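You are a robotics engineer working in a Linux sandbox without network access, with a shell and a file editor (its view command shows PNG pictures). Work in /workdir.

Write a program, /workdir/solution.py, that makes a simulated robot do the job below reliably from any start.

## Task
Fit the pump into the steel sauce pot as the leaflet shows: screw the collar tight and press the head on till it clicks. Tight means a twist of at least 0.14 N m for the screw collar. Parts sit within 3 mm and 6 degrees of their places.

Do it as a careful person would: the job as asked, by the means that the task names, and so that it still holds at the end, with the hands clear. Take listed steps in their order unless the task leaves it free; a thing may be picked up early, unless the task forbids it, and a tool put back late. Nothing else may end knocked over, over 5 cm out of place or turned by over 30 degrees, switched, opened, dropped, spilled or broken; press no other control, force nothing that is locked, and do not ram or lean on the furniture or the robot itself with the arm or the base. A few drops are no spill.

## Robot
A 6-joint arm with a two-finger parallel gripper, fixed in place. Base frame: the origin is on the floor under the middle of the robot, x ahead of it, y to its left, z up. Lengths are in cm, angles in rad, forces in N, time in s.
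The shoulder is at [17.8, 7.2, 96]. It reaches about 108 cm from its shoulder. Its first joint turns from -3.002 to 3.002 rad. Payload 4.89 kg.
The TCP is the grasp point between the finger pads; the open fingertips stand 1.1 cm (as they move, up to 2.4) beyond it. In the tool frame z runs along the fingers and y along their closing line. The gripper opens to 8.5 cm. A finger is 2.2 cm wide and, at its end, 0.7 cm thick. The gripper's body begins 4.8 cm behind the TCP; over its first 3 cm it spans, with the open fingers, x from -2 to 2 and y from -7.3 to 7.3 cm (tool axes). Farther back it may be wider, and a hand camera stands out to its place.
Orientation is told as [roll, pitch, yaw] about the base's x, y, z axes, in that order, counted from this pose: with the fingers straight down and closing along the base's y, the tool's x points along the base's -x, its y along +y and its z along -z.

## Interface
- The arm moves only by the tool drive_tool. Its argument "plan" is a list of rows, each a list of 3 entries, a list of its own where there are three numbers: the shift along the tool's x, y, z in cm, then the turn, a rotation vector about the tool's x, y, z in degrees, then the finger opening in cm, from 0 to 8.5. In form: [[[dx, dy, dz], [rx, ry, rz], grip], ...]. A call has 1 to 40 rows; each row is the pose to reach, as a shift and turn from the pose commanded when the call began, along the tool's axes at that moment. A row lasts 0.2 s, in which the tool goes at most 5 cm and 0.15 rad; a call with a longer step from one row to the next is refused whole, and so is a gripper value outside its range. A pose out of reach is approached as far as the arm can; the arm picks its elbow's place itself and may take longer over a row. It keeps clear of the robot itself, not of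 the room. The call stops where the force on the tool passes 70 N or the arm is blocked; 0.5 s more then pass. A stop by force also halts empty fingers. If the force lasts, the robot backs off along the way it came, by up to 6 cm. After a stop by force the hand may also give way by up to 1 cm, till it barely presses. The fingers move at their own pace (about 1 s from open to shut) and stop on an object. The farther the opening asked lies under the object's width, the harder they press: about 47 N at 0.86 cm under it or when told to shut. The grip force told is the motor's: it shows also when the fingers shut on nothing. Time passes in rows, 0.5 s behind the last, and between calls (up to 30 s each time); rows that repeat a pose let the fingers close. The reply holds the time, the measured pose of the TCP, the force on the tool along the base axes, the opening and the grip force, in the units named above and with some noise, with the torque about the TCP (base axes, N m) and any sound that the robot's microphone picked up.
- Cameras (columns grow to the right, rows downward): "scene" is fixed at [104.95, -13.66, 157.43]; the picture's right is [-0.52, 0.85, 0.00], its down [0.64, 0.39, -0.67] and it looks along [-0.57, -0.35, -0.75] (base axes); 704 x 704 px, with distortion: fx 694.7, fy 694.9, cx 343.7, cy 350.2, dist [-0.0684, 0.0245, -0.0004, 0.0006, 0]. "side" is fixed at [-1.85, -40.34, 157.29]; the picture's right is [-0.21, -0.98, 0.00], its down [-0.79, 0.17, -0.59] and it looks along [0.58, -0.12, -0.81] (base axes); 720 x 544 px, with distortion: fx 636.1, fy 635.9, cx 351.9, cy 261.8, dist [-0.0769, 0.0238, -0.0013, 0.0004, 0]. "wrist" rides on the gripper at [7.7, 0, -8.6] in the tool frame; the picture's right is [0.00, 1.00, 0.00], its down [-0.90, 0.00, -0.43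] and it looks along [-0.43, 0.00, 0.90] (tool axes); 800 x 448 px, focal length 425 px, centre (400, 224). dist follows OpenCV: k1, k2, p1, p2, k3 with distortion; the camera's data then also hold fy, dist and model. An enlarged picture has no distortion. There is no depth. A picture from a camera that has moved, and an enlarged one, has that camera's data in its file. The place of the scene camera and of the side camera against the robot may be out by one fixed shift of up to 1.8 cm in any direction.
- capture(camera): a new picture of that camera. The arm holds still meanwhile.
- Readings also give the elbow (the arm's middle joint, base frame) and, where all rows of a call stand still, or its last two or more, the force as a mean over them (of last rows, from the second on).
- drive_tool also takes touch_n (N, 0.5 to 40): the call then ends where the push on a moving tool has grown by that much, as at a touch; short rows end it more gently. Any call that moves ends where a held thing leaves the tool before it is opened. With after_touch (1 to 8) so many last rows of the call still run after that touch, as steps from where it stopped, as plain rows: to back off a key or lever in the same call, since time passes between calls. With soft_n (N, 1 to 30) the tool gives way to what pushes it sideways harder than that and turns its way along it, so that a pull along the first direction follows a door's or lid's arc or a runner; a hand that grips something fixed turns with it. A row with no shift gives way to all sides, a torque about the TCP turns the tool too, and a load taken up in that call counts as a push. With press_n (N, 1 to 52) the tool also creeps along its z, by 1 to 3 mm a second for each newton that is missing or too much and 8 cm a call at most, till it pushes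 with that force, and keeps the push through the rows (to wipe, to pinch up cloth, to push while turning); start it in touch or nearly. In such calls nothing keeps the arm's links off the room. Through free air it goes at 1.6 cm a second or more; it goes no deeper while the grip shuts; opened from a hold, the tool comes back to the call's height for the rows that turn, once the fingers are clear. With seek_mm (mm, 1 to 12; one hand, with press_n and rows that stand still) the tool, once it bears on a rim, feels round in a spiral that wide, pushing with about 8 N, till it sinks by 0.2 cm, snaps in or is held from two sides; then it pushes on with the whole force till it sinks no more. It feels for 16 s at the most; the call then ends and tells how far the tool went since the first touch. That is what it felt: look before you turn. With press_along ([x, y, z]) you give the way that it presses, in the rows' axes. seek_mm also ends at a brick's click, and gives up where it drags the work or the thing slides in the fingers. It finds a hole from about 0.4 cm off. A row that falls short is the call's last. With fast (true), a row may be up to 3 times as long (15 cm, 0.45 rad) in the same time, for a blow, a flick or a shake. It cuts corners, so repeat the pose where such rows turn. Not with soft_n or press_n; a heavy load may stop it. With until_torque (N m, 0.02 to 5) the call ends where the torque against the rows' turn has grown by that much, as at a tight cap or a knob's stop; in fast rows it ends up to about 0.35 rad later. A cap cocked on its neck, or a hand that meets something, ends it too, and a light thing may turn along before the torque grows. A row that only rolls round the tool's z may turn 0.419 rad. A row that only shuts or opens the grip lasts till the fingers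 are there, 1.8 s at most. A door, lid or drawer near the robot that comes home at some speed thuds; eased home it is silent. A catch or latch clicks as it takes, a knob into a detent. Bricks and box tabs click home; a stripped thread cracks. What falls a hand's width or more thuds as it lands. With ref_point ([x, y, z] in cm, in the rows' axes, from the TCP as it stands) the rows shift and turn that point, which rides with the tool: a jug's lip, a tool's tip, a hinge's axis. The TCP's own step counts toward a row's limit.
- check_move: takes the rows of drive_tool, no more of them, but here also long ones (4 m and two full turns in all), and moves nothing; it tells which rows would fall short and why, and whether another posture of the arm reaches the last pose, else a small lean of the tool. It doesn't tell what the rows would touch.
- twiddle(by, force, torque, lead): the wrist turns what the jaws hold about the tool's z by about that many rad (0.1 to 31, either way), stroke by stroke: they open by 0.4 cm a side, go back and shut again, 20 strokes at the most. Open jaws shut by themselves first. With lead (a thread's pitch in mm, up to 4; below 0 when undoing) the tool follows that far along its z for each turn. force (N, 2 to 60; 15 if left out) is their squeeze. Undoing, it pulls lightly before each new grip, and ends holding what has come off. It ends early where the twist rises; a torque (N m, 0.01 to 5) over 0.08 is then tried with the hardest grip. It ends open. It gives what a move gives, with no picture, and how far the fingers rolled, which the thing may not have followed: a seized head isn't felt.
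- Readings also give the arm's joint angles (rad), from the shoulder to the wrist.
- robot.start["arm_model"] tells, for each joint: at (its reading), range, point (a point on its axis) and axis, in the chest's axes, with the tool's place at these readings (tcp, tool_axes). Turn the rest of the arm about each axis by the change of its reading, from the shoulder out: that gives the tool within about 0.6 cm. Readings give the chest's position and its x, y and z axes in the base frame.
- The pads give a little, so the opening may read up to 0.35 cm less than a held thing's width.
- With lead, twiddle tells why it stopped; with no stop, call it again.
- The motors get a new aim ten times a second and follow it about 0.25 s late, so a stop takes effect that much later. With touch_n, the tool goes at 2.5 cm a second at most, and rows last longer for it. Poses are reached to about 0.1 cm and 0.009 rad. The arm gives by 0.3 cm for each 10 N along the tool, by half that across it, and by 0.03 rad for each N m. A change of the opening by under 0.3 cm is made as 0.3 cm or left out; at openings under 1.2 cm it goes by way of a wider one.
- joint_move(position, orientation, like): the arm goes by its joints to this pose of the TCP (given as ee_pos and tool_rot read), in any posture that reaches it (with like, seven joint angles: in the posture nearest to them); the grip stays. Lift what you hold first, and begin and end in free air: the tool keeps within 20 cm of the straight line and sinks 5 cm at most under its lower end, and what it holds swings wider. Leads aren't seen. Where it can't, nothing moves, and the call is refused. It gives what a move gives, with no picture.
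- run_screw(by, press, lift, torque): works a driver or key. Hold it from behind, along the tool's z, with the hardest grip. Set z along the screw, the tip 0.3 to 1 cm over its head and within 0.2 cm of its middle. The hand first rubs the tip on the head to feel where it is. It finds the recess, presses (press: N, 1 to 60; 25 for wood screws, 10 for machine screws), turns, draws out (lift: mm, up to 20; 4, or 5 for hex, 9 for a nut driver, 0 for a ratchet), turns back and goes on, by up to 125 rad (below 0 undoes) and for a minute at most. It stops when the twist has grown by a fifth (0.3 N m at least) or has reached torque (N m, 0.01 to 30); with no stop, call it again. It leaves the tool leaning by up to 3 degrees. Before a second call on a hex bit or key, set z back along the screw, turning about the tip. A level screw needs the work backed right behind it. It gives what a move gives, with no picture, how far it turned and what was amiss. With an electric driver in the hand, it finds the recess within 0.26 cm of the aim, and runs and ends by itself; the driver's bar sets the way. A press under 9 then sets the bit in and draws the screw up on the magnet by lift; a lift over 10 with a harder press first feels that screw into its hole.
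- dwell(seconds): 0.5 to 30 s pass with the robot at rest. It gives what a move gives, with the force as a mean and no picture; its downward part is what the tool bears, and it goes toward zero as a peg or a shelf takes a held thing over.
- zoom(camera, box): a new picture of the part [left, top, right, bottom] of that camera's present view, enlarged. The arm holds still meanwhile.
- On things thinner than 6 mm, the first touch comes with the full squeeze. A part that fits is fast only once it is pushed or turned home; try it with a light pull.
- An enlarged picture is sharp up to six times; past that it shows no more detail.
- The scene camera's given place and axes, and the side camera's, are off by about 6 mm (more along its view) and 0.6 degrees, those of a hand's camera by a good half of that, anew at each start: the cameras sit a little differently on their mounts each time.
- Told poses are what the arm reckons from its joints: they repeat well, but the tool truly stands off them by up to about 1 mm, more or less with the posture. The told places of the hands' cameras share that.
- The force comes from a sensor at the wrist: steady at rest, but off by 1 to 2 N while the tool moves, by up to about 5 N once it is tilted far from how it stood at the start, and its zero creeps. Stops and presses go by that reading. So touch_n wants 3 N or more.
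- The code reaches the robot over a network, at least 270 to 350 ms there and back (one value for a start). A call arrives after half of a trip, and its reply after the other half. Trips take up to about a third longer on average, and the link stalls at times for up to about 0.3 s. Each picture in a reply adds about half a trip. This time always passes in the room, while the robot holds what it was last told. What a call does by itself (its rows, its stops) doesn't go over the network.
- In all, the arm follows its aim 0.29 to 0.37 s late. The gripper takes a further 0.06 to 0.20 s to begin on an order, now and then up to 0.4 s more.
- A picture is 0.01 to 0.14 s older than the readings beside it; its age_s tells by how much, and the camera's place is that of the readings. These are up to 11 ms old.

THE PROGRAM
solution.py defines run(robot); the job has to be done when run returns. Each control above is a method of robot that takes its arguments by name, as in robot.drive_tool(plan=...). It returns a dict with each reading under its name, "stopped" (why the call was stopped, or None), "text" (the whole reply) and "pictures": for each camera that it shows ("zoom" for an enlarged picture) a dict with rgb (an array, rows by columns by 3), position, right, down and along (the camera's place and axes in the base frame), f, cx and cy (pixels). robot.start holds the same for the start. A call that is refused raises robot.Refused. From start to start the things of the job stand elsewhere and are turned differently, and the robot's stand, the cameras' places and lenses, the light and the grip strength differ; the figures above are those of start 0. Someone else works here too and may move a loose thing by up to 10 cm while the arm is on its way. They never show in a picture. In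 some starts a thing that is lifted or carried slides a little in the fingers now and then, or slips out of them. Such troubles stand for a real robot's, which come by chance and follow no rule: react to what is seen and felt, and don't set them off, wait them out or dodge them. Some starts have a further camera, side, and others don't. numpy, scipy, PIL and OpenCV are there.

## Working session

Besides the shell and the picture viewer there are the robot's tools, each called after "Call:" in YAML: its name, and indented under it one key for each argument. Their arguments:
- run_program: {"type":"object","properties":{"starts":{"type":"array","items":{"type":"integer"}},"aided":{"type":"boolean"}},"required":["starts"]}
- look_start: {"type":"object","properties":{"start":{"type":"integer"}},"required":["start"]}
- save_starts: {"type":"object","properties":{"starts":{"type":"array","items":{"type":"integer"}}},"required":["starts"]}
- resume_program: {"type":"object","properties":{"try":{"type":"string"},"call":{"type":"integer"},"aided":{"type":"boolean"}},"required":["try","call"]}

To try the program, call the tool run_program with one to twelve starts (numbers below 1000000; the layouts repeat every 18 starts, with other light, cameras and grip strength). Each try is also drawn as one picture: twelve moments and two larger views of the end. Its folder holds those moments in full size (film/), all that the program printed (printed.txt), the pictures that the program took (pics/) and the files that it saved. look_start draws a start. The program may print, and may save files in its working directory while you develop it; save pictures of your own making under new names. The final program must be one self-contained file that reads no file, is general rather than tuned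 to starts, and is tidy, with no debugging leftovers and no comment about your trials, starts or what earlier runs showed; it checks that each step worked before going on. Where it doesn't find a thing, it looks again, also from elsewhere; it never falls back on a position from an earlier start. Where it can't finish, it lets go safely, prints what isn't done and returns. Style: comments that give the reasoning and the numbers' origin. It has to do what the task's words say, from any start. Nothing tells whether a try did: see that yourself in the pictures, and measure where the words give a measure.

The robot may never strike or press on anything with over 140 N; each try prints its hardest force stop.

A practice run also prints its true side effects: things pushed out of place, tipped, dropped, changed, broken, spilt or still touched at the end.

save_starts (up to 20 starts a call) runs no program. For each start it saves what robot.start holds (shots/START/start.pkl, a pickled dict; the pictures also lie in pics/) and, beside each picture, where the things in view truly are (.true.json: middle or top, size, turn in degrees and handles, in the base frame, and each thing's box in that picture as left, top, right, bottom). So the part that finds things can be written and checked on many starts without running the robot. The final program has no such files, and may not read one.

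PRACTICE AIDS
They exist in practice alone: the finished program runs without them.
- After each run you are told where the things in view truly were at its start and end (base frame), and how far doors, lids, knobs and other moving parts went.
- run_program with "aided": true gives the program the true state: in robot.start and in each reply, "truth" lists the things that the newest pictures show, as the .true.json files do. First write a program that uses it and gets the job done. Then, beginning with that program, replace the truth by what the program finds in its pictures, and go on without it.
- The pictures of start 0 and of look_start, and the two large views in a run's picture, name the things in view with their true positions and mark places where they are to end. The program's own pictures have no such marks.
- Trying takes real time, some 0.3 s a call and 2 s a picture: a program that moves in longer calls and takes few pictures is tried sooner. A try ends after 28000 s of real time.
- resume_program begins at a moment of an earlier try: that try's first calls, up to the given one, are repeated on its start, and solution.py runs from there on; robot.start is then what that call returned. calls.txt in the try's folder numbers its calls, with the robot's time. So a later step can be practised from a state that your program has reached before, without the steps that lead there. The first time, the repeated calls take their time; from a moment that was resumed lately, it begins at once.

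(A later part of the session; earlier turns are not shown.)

```bash
cd /workdir && ls && cat build.sh && wc -l src/*.py && cat exp/dev.py
```

```text
__pycache__
build.sh
exp
lg.sh
log.txt
mont.py
pics
runs
shots
solution.py
src
src_018
src_019
start0
truth18.pkl
view
#!/bin/bash
# build.sh [final]
cd /workdir; cat src/*.py > solution.py
[ "$1" = final ] || cat exp/dev.py >> solution.py
python3 -m py_compile solution.py && wc -l solution.py
     6 src/00_header.py
   168 src/10_geometry.py
   179 src/20_things.py
   438 src/30_vision.py
   191 src/40_arm.py
   273 src/50_room.py
   259 src/60_grasps.py
   294 src/70_scout.py
   465 src/80_job.py
  2273 total

# ======================= development hooks (not in the final program) =======================
import pickle, time, traceback
np.set_printoptions(precision=2, suppress=True, linewidth=200, legacy='1.25')
_log = open('log.txt', 'w'); _st = dict(clock=0, n=0, truth=None, depth=0, calls=0, job=None)
def log(*a): print(f"[{_st['clock']:.0f}s c{_st['calls']}]" + ' ' * _st['depth'], *a, file=_log, flush=True)
def _short(v):
    if isinstance(v, Thing): return v.name
    if isinstance(v, np.ndarray) and v.shape == (4, 4): return f"<{v[:3,3]} tilt{np.degrees(angle_between(v[:3,2],UP)):.1f} yaw{np.degrees(np.arctan2(v[1,0],v[0,0])):.0f}>"
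    if isinstance(v, (bool, np.bool_, int, str)) or v is None: return str(v)
    if isinstance(v, float): return f'{v:.2f}'
    if isinstance(v, np.ndarray) and v.size <= 3: return str(v)
    if isinstance(v, tuple) and len(v) < 5: return '(' + ','.join(map(_short, v)) + ')'
    return '.'
def _trace(cls, *names):
    for name in names:
        if not hasattr(cls, name): continue
        def make(f, name):
            def g(self, *a, **k):
                log('>', name, *map(_short, a)); _st['depth'] += 1; t = time.process_time()
                try:
                    r = f(self, *a, **k)
                    if r is not None or time.process_time() - t > 3: log('=', _short(r), f'cpu{time.process_time()-t:.0f}')
                    return r
                except Exception as e:
                    if not getattr(e, 'told', 0): e.told = 1; log('!!', repr(e)); print(f"c{_st['calls']} {str(e).replace('the ', '')[:32]}", end='; ')
                    raise
                finally: _st['depth'] -= 1
            return g
        setattr(cls, name, make(getattr(cls, name), name))
_trace(Scout, 'begin', 'calibrate', 'take_stock', 'survey', 'examine', 'locate', 'refind_pot', 'measure_label', 'check_neighbours')
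_trace(Job, 'fit', 'fetch', 'take', 'lay_down', 'insert', 'sight', 'press', 'press_flat', 'inspect', 'confirm', 'tighten', 'aim_spout', 'back_off', 'let_go', 'measure_hold', 'spring_inside', 'slide_clear', 'wring')
_trace(Planner, 'pick', 'laying')
_fit = Fit.__init__
def _fit_init(self, thing, guess, views, free, *a, **k):
    _fit(self, thing, guess, views, free, *a, **k)
    mid = (thing.corners.max(0) + thing.corners.min(0)) / 2; err = ''
    for t in getattr(views[-1], 'truth', None) or []:
        if thing.name in t['name']: err = f"TRUE err {carry(self.pose, mid) - t['centre']} tilt {t['tilt']}"
    log(f'fit {thing.name} v{[v.n for v in views]} q{self.quality:.2f} w{self.weight:.0f}', _short(self.pose), 'moved', carry(self.pose, thing.middle) - carry(guess, thing.middle), err, ('lens ' + str(self.error[:3, 3]) + str(np.degrees(turn_of(self.error)))) if self.lens.size else '')
    _st.setdefault('fits', []).append(dict(name=thing.name, guess=guess, pose=self.pose, views=[v.n for v in views], free=free, q=self.quality, pivot=self.pivot, held=self.held, others=[(o.name, o.pose) for o in self.others]))
Fit.__init__ = _fit_init
_find = find
def find(thing, views, *a):
    r = _find(thing, views, *a); log('find', thing.name, [v.n for v in views], [(round(float(s), 2), len(p), carry(p[0], thing.middle).round(1).tolist()) for s, p in r[:3]]); return r
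_view = View.__init__
def _view_init(self, eye, picture, tool, opening, hidden=()):
    _view(self, eye, picture, tool, opening, hidden); _st['n'] += 1; self.n = _st['n']; self.truth = _st['truth']
    p = dict(picture, tool=tool, width=opening, truth=self.truth, hidden=hidden); p['rgb'] = cv2.imencode('.png', picture['rgb'])[1]
    pickle.dump(p, open(f'v{self.n:03d}.pkl', 'wb'))
View.__init__ = _view_init
_DROP = 1
_rng = np.random.default_rng(); _when = {}
def _inject(robot, name, k):
    h = _st['job'] and _st['job'].hand
    if not _DROP or name != 'drive_tool' or not h or not h.part or len(k) > 1 or len(k['plan']) < 6: return
    n = _when.setdefault(h.part.name, [int(_rng.choice([0, 0, 0, 1, 1])) if _rng.random() < _DROP else -1]); n[0] -= 1
    if n[0] != -1: return
    at = int(_rng.integers(1, len(k['plan']))); plan = (k['plan'] + k['plan'][-1:] * 5)[:at + 4]
    robot.drive_tool(plan=[[a, b, g if i < at else h.held_width + 1.0] for i, (a, b, g) in enumerate(plan)]); _st['calls'] += 1
    r = robot.drive_tool(plan=[[[0, 0, 0], [0, 0, 0], float(h.order)]] * 2); r['stopped'] = 'INJECTED DROP'; return r
class _Robot:
    def __init__(self, robot): self._r = robot; self.start = robot.start; self.Refused = robot.Refused
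    def __getattr__(self, name):
        def call(**k):
            if _st['calls'] > 900: raise RuntimeError('too many calls')
            r = _inject(self._r, name, k) or getattr(self._r, name)(**k); _st['calls'] += 1
            if 'pictures' in r and r['pictures']: _st['truth'] = r.get('truth')
            if 'clock' in r: _st['clock'] = r['clock']
            if name == 'drive_tool' and (len(k) > 1 or r['stopped'] or r.get('heard') or len(k['plan']) <= 3 and 'mean force' in r and abs(r['mean force'][2]) > 3):
                log('drive', len(k['plan']), {a: round(b, 2) for a, b in k.items() if a != 'plan'}, r['ee_pos'], 'F', r.get('mean force', r['ft_force']), 'Mz', r['ft_torque'][2], 'w', r['gripper_width'], 'q7', r['joint angles'][6], r.get('heard') or '', (r['stopped'] or '')[:90])
            return r
        return call
def run(robot):
    job = _st['job'] = Job(_Robot(robot))
    try: job.do()
    except Exception: log(traceback.format_exc()); print(traceback.format_exc()[-500:])
    pickle.dump(dict(fits=_st.get('fits'), error=job.hand.eye.error, tone=job.hand.eye.table_tone, mount=job.hand.eye.told_mount, table=job.room.table), open('state.pkl', 'wb'))
    print(f"end {_st['clock']:.0f}s pics {_st['n']} cpu {time.process_time():.0f}")
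```

```bash
cd /workdir && cat src/80_job.py
```

```text
# --------------------------------------------------------------------------------------
# The job.
# --------------------------------------------------------------------------------------

ATTEMPTS = 8
SQUEEZE = 0.9          # cm under a part's width: the full 47 N, and all parts are rigid
TIGHT = 0.14           # N m, as the task asks
HOLD_DOWN = 10.0       # N on the collar; without it the light pot turns along on the table
MOST_PRESS = 55.0      # N; push fits take 45 N at most
LEVELLING_PRESS = 25.0     # N; a head that has clicked on askew comes level from 15 N
GIVE = 0.06            # cm for each N along the tool: arm, pads and pump together
SPOUT_TOLERANCE = np.radians(2.0)     # well inside the 6 degrees allowed


class Job:
    def __init__(self, robot):
        self.hand = Hand(robot)
        self.room = Room(self.hand)
        self.scout, self.planner = Scout(self.room, robot.start), Planner(self.room)
        self.barrel, self.spring, self.plunger, self.collar, self.head = self.room.parts
        self.setbacks = Setback, robot.Refused
        self.steps = [("find the pot and the parts", self.scout.begin),
                      ("set the barrel into the pot", lambda: self.fit(self.barrel)),
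                      ("drop the spring into the barrel", lambda: self.fit(self.spring)),
                      ("set the plunger on the spring", lambda: self.fit(self.plunger)),
                      ("put the collar on", lambda: self.fit(self.collar)),
                      ("screw the collar tight", self.tighten),
                      ("press the head on", lambda: self.fit(self.head)),
                      ("turn the spout over the label", self.aim_spout)]

    def do(self):
        for number, (_, step) in enumerate(self.steps):
            for _ in range(ATTEMPTS):
                try:
                    step()
                    break
                except self.setbacks as setback:
                    reason = setback
                    self.back_off()
            else:
                self.let_go()
                print(f"Not done ({reason}):", "; ".join(name for name, _ in self.steps[number:]))
                return
        self.let_go()

    # ---- Taking and laying down ----

    def back_off(self):
        """Out of whatever the fingers are at; a held part stays held."""
        hand = self.hand
        try:
            if not hand.part:
                hand.fingers(max(hand.order, min(hand.opening + FINGER_PLAY + SQUEEZE, OPEN)))
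            for goal in (raised(backed(hand.pose, 3), 2), backed(hand.pose, 3), raised(hand.pose, 3)):
                if np.isfinite(hand.arm.joints(goal)).all():
                    hand.line(goal)
                    break
        except self.setbacks:
            pass

    def let_go(self):
        """End with empty hands, clear of everything."""
        hand, room = self.hand, self.room
        for _ in range(3 if room.clutter else 0):
            try:
                if hand.part:
                    self.lay_down()
                return room.go(room.aloft(hand.pose[:3, 3]))
            except self.setbacks:
                self.back_off()

    def close_on(self, part, width):
        """Shut the fingers; the pads' give makes a width read up to 0.35 cm less."""
        hand = self.hand
        hand.fingers(width - SQUEEZE)
        if not -0.4 < hand.opening - width < 0.25:
            raise Setback(f"the fingers didn't close on the {part.name}")

    def take(self, part, pose, grasp, width, play):
        hand, room = self.hand, self.room
        room.go(backed(pose @ grasp, STANDOFF), width + play)
        # It may have been moved while the arm was on its way.
        round_from_above = part.lathed and abs(pose[2, 2]) > 0.9
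        fit = Fit(part, pose, [hand.view()], freedom((0.15, 0.15, 0), (0, 0, 0.03 * (not round_from_above))),
                  room.things(part), reach=0.6)
        if fit.quality < FOUND - 0.15:
            raise Setback(f"the {part.name} isn't where it was")
        part.pose = fit.pose
        tool = part.pose @ grasp
        hand.land(backed(tool, STANDOFF - 1))
        if hand.feel(tool, careful=[0]) and norm((hand.pose - tool)[:3, 3]) > 0.2:
            raise Setback(f"the fingers met something beside the {part.name}")
        self.close_on(part, width)
        # The collar's wall is faceted. It creeps in pads that lie on two flats, 1.5 mm nearer
        # together than its ridges; the next ridges are a 24th of a turn on.
        turned = part.pose @ spin(np.pi / 12 * np.sign(hand.joints[5] * part.pose[2, 2]))
        if (part is self.collar and hand.opening < width - 0.15
                and room.clearance((turned @ grasp)[None], width + play, [part], flat=2.5)[0] > 0.2):
            hand.fingers(width + play)
            tool = turned @ grasp
            hand.land(tool)
            self.close_on(part, width)
        # The pads have centred it between them; in their plane it lies as it lay.
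        off = (invert(hand.pose) @ tool)[:3, 3] * [1, 0, 1]
        hand.part, hand.hold, hand.held_width = part, shift(off) @ invert(grasp), hand.opening
        part.leads = []
        way_out = part.pose[:3, 2] * self.depth_in_pot(part) + LIFT * UP
        hand.line(shift(way_out) @ hand.pose, pace=1.5)

    def depth_in_pot(self, part):
        """How far it has to be drawn along its axis till a lift frees it."""
        if not self.room.over_pot(part, 2.5) or part.pose[2, 2] < 0.8:
            return 0
        return max(self.room.table + part.entry - part.pose[2, 3] - 2, 0.1)

    def lay_down(self):
        """Set the held part on free table, where it is best taken again. It is let go only
        once the table is felt under it."""
        hand, part = self.hand, self.hand.part
        for _ in range(3):
            pose = self.planner.laying(part, invert(hand.hold), hand.held_width)
            tool = pose @ invert(hand.hold)
            self.room.go(raised(tool, LIFT))
            if hand.feel(raised(tool, -1.0), careful=[1.0, 0]):
                hand.release(hand.held_width + FINGER_PLAY)
                hand.line(backed(hand.pose, STANDOFF))
                return
            hand.line(raised(tool, LIFT))
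            self.room.clutter.doubt(carry(pose, part.middle))
        raise Setback(f"no table was felt under the {part.name}")

    def slide_clear(self, part):
        hand = self.hand
        if self.room.over_pot(part):
            raise Setback(f"there is no room to take the {part.name}")
        first, last = self.planner.stroke(part)
        self.room.go(backed(first, STANDOFF), 0)
        if not hand.feel(first):
            hand.feel(last)
            part.pose = shift((hand.pose - first)[:3, 3] * 0.8) @ part.pose
        hand.line(backed(hand.pose, STANDOFF))

    def fetch(self, part):
        """Get the part into the hand in a way that lets it be fitted, by a second or third
        grip where it lies badly."""
        hand, planner = self.hand, self.planner
        for _ in range(6):
            if not hand.part:
                if part.pose is None or not self.depth_in_pot(part):
                    self.scout.locate(part)
                pick = planner.pick(part)
                if pick is None:
                    self.slide_clear(part)
                    continue
                self.take(part, *pick)
            if planner.insertion(part, hand.hold, hand.held_width) is not None:
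                return
            self.lay_down()
        raise Setback(f"the {part.name} couldn't be taken the right way")

    # ---- Fitting ----

    def fit(self, part):
        """One attempt to bring a part to its place, from whatever state it is in."""
        hand = self.hand
        if not hand.part and self.room.over_pot(part) and self.confirm(part):
            return
        if part is self.head and not hand.part:
            self.scout.measure_label()
        self.fetch(part)
        self.insert(part)
        if part is self.head:
            self.press()
        hand.release(hand.held_width + FINGER_PLAY)
        hand.line(backed(hand.pose, STANDOFF))
        if part is self.head:
            self.press_flat()
        if not self.confirm(part):
            raise Setback(f"the {part.name} doesn't sit right")

    def measure_hold(self):
        """A part can slide and tip between the pads, but not leave their middle plane. One
        camera tells depth badly, so a slide is believed only where it explains more."""
        hand, part = self.hand, self.hand.part
        pose = hand.pose @ hand.hold
        view = hand.view(carry(pose, part.middle), part.size + 1.5)
        pads = carry(hand.pose, [0, 0, fingertip(hand.held_width) - 1])
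        # Only the head, held by a thin rim, can also tip sideways.
        rim = 0.01 if part.lathed else 0.08
        firm, slid = (Fit(part, pose, [view], freedom(*free, hand.pose[:3, :3]), pivot=pads, held=True)
                      for free in (((0.03, 0.02, 0.03), (0.004, 0.004, rim / 4)),
                                   ((0.35, 0.02, 0.35), (rim, 0.14, rim))))
        fit = slid if slid.quality > firm.quality + 0.07 else firm
        if fit.quality > FOUND - 0.15:
            hand.hold = invert(hand.pose) @ fit.pose

    def aim_point(self, part, view):
        """Where the opening or the stem's end is that the part has to meet."""
        room = self.room
        if part is self.barrel:
            return room.pot.pose[:3, 3] + NECK_TOP * UP
        guide, top, tip = ((self.barrel, BARREL_LENGTH, 0) if part in (self.spring, self.plunger)
                           else (self.plunger, PLUNGER_LENGTH, 0.025))
        fit = Fit(guide, guide.pose, [view], freedom((0.07, 0.07, 0), (tip, tip, 0)),
                  room.things(guide), reach=0.4)
        if fit.quality > FOUND:
            guide.pose = fit.pose
        return carry(guide.pose, top * UP)

    def sight(self, part, yaw):
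        """From just beside the way in, measure the pot and the part in the fingers."""
        hand, room, scout = self.hand, self.room, self.scout
        for _ in range(3):
            foot = room.pot.pose[:3, 3]
            hover = shift(foot + (part.entry + 1) * UP) @ spin(yaw) @ invert(hand.hold)
            joints = hand.arm.joints(hover)

            def cost(tools, directions):
                """Near the way in, with the held part well over the table and bare table behind it."""
                cameras, ends = carry(tools, hand.eye.mount[:3, 3]), carry(tools, hand.hold[:3, 3])
                rays = (ends - cameras) / np.minimum((ends - cameras)[:, 2:], -1)
                behind = cameras + rays * (room.table - cameras[:, 2:])
                plain = np.min([room.clutter.distance(behind), room.clutter.table_inset(behind),
                                room.distance(behind, [room.pot])], 0)
                return (1.5 * norm(hand.arm.joints(tools) - joints) + ramp(-plain, -4, 0)
                        + 2.5 * ramp(-room.clutter.table_inset(ends), -16, -4)
                        + 3 * ramp(angle_between(directions, UP), 0.6, 1.0))

            view = scout.look((foot + (POT_SHOULDER + part.entry) / 2 * UP)[None], 19, cost, room.pump,
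                              yaw=np.arctan2(hover[0, 1], hover[1, 1]) * -1)
            if scout.sight_pot([view]):
                self.measure_hold()
                return self.aim_point(part, view)
            scout.refind_pot([view])
        raise Setback("the pot can't be measured")

    def lower(self, part, yaw, aim, low):
        """Down the pot's axis till the part bears or is at `low`. True if it touched."""
        hand, room = self.hand, self.room

        def tool_at(height, over):
            return shift(np.r_[over[:2], room.table + height]) @ spin(yaw) @ invert(hand.hold)

        hover = tool_at(part.entry + 0.8, aim)
        room.go(raised(hover, 0.6))
        hand.land(hover)
        legs = [(low - (0 if part.landing is None else 1.2), aim)]
        if part is self.collar:
            # Its hole goes onto the stem first, and only then its skirt onto the neck.
            legs = [(part.narrows[0] - 0.7, aim), (low - 1.2, room.pot.pose[:3, 3])]
        return any(hand.feel(tool_at(end, over), [height - end for height in part.narrows + [low]])
                   for end, over in legs)

    def insert(self, part):
        """Lower the held part into its place by touch. Where it stops short, measure anew, then
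        try a millimetre either way along the camera's view, and then take a new grip."""
        hand, room, planner = self.hand, self.room, self.planner
        yaw = self.scout.label if part is self.head else None
        for tries, aside in enumerate((0, 0, 0.13, -0.13)):
            yaw = planner.insertion(part, hand.hold, hand.held_width, yaw)
            if yaw is not None:
                aim = self.sight(part, yaw)
                yaw = planner.insertion(part, hand.hold, hand.held_width, yaw)
            if yaw is None:
                raise Setback(f"the {part.name} has slid too far in the fingers")
            aim += aside * np.cross((spin(yaw) @ invert(hand.hold))[:3, 1], UP)
            low = planner.release_height(part, hand.hold, hand.held_width)
            touched = self.lower(part, yaw, aim, low)
            height = (hand.pose @ hand.hold)[2, 3] - room.table
            # If it bears too late, or keeps bearing a little early, it has slid along its axis.
            if touched == (part.landing is not None) and height < low + 0.4 + 0.15 * tries:
                if touched or self.scout.sight_pot([hand.view()], within=0.2):
                    return
            # Barrel and plunger slide home by themselves once their wide part is well inside.
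            if touched and part in (self.barrel, self.plunger) and low < height < part.narrows[0] - 1.3:
                return
            hand.line(raised(hand.pose, part.entry + 1.4 - height), pace=1.5)
        self.lay_down()
        raise Setback(f"the {part.name} doesn't go in")

    def press(self):
        """Bear down on the head in steps of 3 N till it clicks, then ease off."""
        hand = self.hand
        rest, clicked = hand.force[2], hand.clicked
        for _ in range(30):
            hand.follow(np.array([raised(hand.pose, -3 * GIVE)] * 3))
            if hand.clicked > clicked or hand.force[2] - rest > (LEVELLING_PRESS if clicked else MOST_PRESS):
                break
        hand.follow(np.array([raised(hand.pose, GIVE * max(hand.force[2] - rest, 0))] * 2))

    def press_flat(self):
        """Held by its rim, the head can tip as it clicks on. Shut fingertips on the middle of
        its cap set it level."""
        hand, head = self.hand, self.head
        cap = carry(self.room.seat_of(head), head.corners[:, 2].max() * UP)
        tool = frame((aligning(hand.pose[:3, 2], -UP) @ hand.pose)[:3, :3], cap + fingertip(0) * UP)
        self.room.go(raised(tool, 2.5))
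        hand.fingers(0)
        hand.land(raised(tool, 1.6))
        if hand.feel(raised(tool, -0.5), careful=[0.5, 1.3]):
            self.press()
        hand.line(raised(tool, LIFT))

    def inspect(self, part, heights=(0,)):
        """The part's pose on the pot, from two sides; None if it isn't seen there."""
        room, scout, views = self.room, self.scout, []
        for _ in range(2):
            top = room.pot.pose[:3, 3] + (part.seat + part.corners[:, 2].max() - 1.5) * UP
            views.append(scout.look(top[None], 24, scout.anew(views, top, 0.75), room.pump))
            if not scout.sight_pot(views[-1:]):
                scout.refind_pot(views[-1:])
                views = views[-1:]
        scout.sight_pot(views, within=0.2)
        seat = room.seat_of(part) @ spin(np.arctan2(part.pose[1, 0], part.pose[0, 0]))
        free = freedom((0.15, 0.15, 0.5), (0.08, 0.08, 0 if part.lathed else 0.15))
        fit = max((Fit(part, raised(seat, height), views, free, room.things(part), pivot=top)
                   for height in heights), key=lambda fit: fit.weight)
        return fit.pose if fit.quality > FOUND - 0.1 else None

    def spring_inside(self):
        """Seen through the barrel's mouth, a little off the axis, the spring's top coil is at
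        least 1.6 times as light as the shaded wall round it; the bare wall is even."""
        room, mouth = self.room, carry(self.barrel.pose, BARREL_LENGTH * UP)
        view = self.scout.look(mouth[None], 20, lambda tools, directions: (
            8 * abs(angle_between(directions, UP) - 0.28) + 0.3 * tilt_of(tools)), room.pump)
        if not self.scout.sight_pot([view]):
            self.scout.refind_pot([view])
            raise Setback("the pot has been moved")
        mouth = carry(self.barrel.pose, BARREL_LENGTH * UP)
        close = self.hand.view(mouth, 3)
        opening, light = close.mask([mouth + ring(0.85, 0)]), blur(close.tones[..., 2], 2)
        # The spring has 2.5 mm of play in the barrel.
        top = np.r_[mouth[:2], room.table + self.plunger.seat]
        tops = top + np.r_[[0 * UP], ring(0.12, 0, 6), ring(0.25, 0, 12)]
        coil, wall = (close.pixels(tops[:, None] + ring(radius, 0)) for radius in (0.66, 0.9))
        seen = close.read(opening, coil) * close.read(opening, wall)
        steps = ((sample(light, coil) - sample(light, wall)) * seen).sum(1) / (seen.sum(1) + 3)
        return steps.max() > np.log(1.28)

    def confirm(self, part):
        """See whether the part, let go, sits as it should; note its pose, or that it is gone."""
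        room = self.room
        if part is self.spring:
            part.fitted = self.spring_inside()
            part.pose = room.seat_of(part) if part.fitted else None
            return part.fitted
        part.pose = self.inspect(part, (0, 1.5, 3))
        if part.pose is not None:
            # The collar is still to be screwed down, and its hole will set the plunger upright.
            proud = part.pose[2, 3] - room.table - (part.landing if part is self.collar else part.seat)
            lean = np.degrees(angle_between(part.pose[:3, 2], UP))
            part.fitted = proud < 0.3 and lean < (9 if part is self.plunger else 5)
        if part is self.head and self.hand.clicked:
            if part.pose is None:
                part.pose = room.seat_of(part) @ spin(self.scout.label)
                raise Setback("the head can't be measured")
            part.fitted = True
        return part.fitted

    # ---- Turning ----

    def roll_range(self, place, opening):
        """The longest run of upright tool poses at this place, clockwise from above, that the
        wrist and the surroundings allow."""
        hand, room = self.hand, self.room
        tools = shift(place) @ spin(-circle_steps(60)) @ DOWN
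        rolls = hand.arm.joints(tools)[:, 5]
        tools = tools[np.argsort(rolls)][:np.isfinite(rolls).sum()]
        runs, _ = ndimage.label(room.clearance(tools, opening, room.pump) > 1)
        if not runs.any():
            raise Setback("there is no room to turn the hand over the pot")
        return tools[runs == np.bincount(runs[runs > 0]).argmax()][1:-1]

    def rolled(self, angle, pace):
        """Rows that roll the tool about its own axis from where it is."""
        count = int(abs(angle) / pace) + 1
        return self.hand.pose @ spin(angle * np.r_[np.arange(1, count + 1), count] / count)

    def wring(self, most, zero):
        """Turn on in small steps, bearing down with about 8 N. The twist rises to 0.22 N m
        over the last 25 degrees and then by 0.6 N m a degree. Gives the twist reached."""
        hand = self.hand
        hand.follow(np.array([raised(hand.pose, -0.33)] * 2))
        twists, turned, firm = [0.0], 0.0, 0.0
        # Past 0.35 rad at a good twist, the pot is turning along.
        while turned < most and firm < 0.35 and twists[-1] < 2 * TIGHT:
            step = 0.012 if twists[-1] > TIGHT else 0.03
            hand.follow(np.array([hand.pose @ spin(step)] * 2))
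            twists.append(hand.torque[2] - zero)
            turned, firm = turned + step, firm + step * (twists[-1] > 1.3 * TIGHT)
        return twists[-1] if twists[-1] >= 2 * TIGHT else np.median(twists[-5:])

    def tighten(self):
        """Screw the collar down in long strokes till it is snug, then gently home. A stop by
        torque lets the tool turn back a little, so it can't be the last word."""
        hand, room, collar = self.hand, self.room, self.collar
        radius, _, _, reach = collar.grips[0]
        width, opening = 2 * radius, 2 * radius + 1.8
        pose = self.inspect(collar, (0.3,))
        if pose is None:
            raise Setback("the collar isn't on the pot")
        place = np.r_[room.pot.pose[:2, 3], pose[2, 3] + reach + fingertip(width)]
        stroke = self.roll_range(place, opening)
        span = 2 * np.pi / 60 * (len(stroke) - 1)
        room.go(raised(stroke[0], STANDOFF + 1), opening)
        hand.land(raised(stroke[0], STANDOFF))
        if hand.feel(stroke[0]):
            raise Setback("the fingers met the collar")
        twist, first = 0.0, hand.joints[5]
        for number in range(int(18 / span) + 3):     # the thread runs about 13 rad
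            if number:
                hand.line(shift(place - hand.pose[:3, 3]) @ hand.pose)
                hand.follow(self.rolled(first - hand.joints[5], 0.35))
            zero = hand.torque[2]
            self.close_on(collar, width)
            zero = (zero + hand.torque[2]) / 2
            if twist > TIGHT / 2 or not hand.follow(self.rolled(span, 0.1), press_n=HOLD_DOWN,
                                                    until_torque=0.1):
                twist = self.wring(min(first + span + 0.1 - hand.joints[5], 0.9), zero)
            hand.fingers(opening)
            if twist > 1.4 * TIGHT:
                break
        hand.line(raised(hand.pose, STANDOFF + 1))
        pose = self.inspect(collar)
        if pose is None or twist < 1.4 * TIGHT or pose[2, 3] - room.table - collar.seat > 0.25:
            raise Setback("the collar isn't tight")
        collar.pose = pose

    def aim_spout(self):
        """The leaflet has the spout over the label. The head turns freely on its plunger."""
        hand, room, head = self.hand, self.room, self.head
        radius, _, _, reach = head.grips[0]
        self.scout.measure_label()
        for tries in range(5):
            if angle_between(head.pose[:3, 2], UP) > 1.5 * SPOUT_TOLERANCE and tries < 2:
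                self.press_flat()
                self.confirm(head)
                self.scout.measure_label()
            off = wrap(np.arctan2(head.pose[1, 0], head.pose[0, 0]) - self.scout.label)
            if abs(off) < SPOUT_TOLERANCE:
                return
            place = carry(head.pose, (reach + fingertip(2 * radius)) * UP)
            stroke = self.roll_range(place, 2 * radius + FINGER_PLAY)
            stroke = stroke if off > 0 else stroke[::-1]
            # The pads must stand beside the spout, not on it.
            starts = np.flatnonzero(abs(stroke[:, :3, 0] @ head.pose[:3, 0]) > 0.75)
            if not len(starts):
                raise Setback("there is no room to turn the head")
            angle = np.sign(off) * min(abs(off), 2 * np.pi / 60 * (len(stroke) - 1 - starts[0]))
            room.go(raised(stroke[starts[0]], STANDOFF), 2 * radius + FINGER_PLAY)
            if hand.feel(stroke[starts[0]]):
                raise Setback("the fingers met the head")
            self.close_on(head, 2 * radius)
            hand.follow(self.rolled(angle, 0.1))
            hand.fingers(2 * radius + FINGER_PLAY)
            hand.line(raised(hand.pose, STANDOFF))
            head.pose = head.pose @ spin(-angle)
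            self.confirm(head)
            self.scout.measure_label()
        raise Setback("the spout doesn't stay over the label")


def run(robot):
    Job(robot).do()
```

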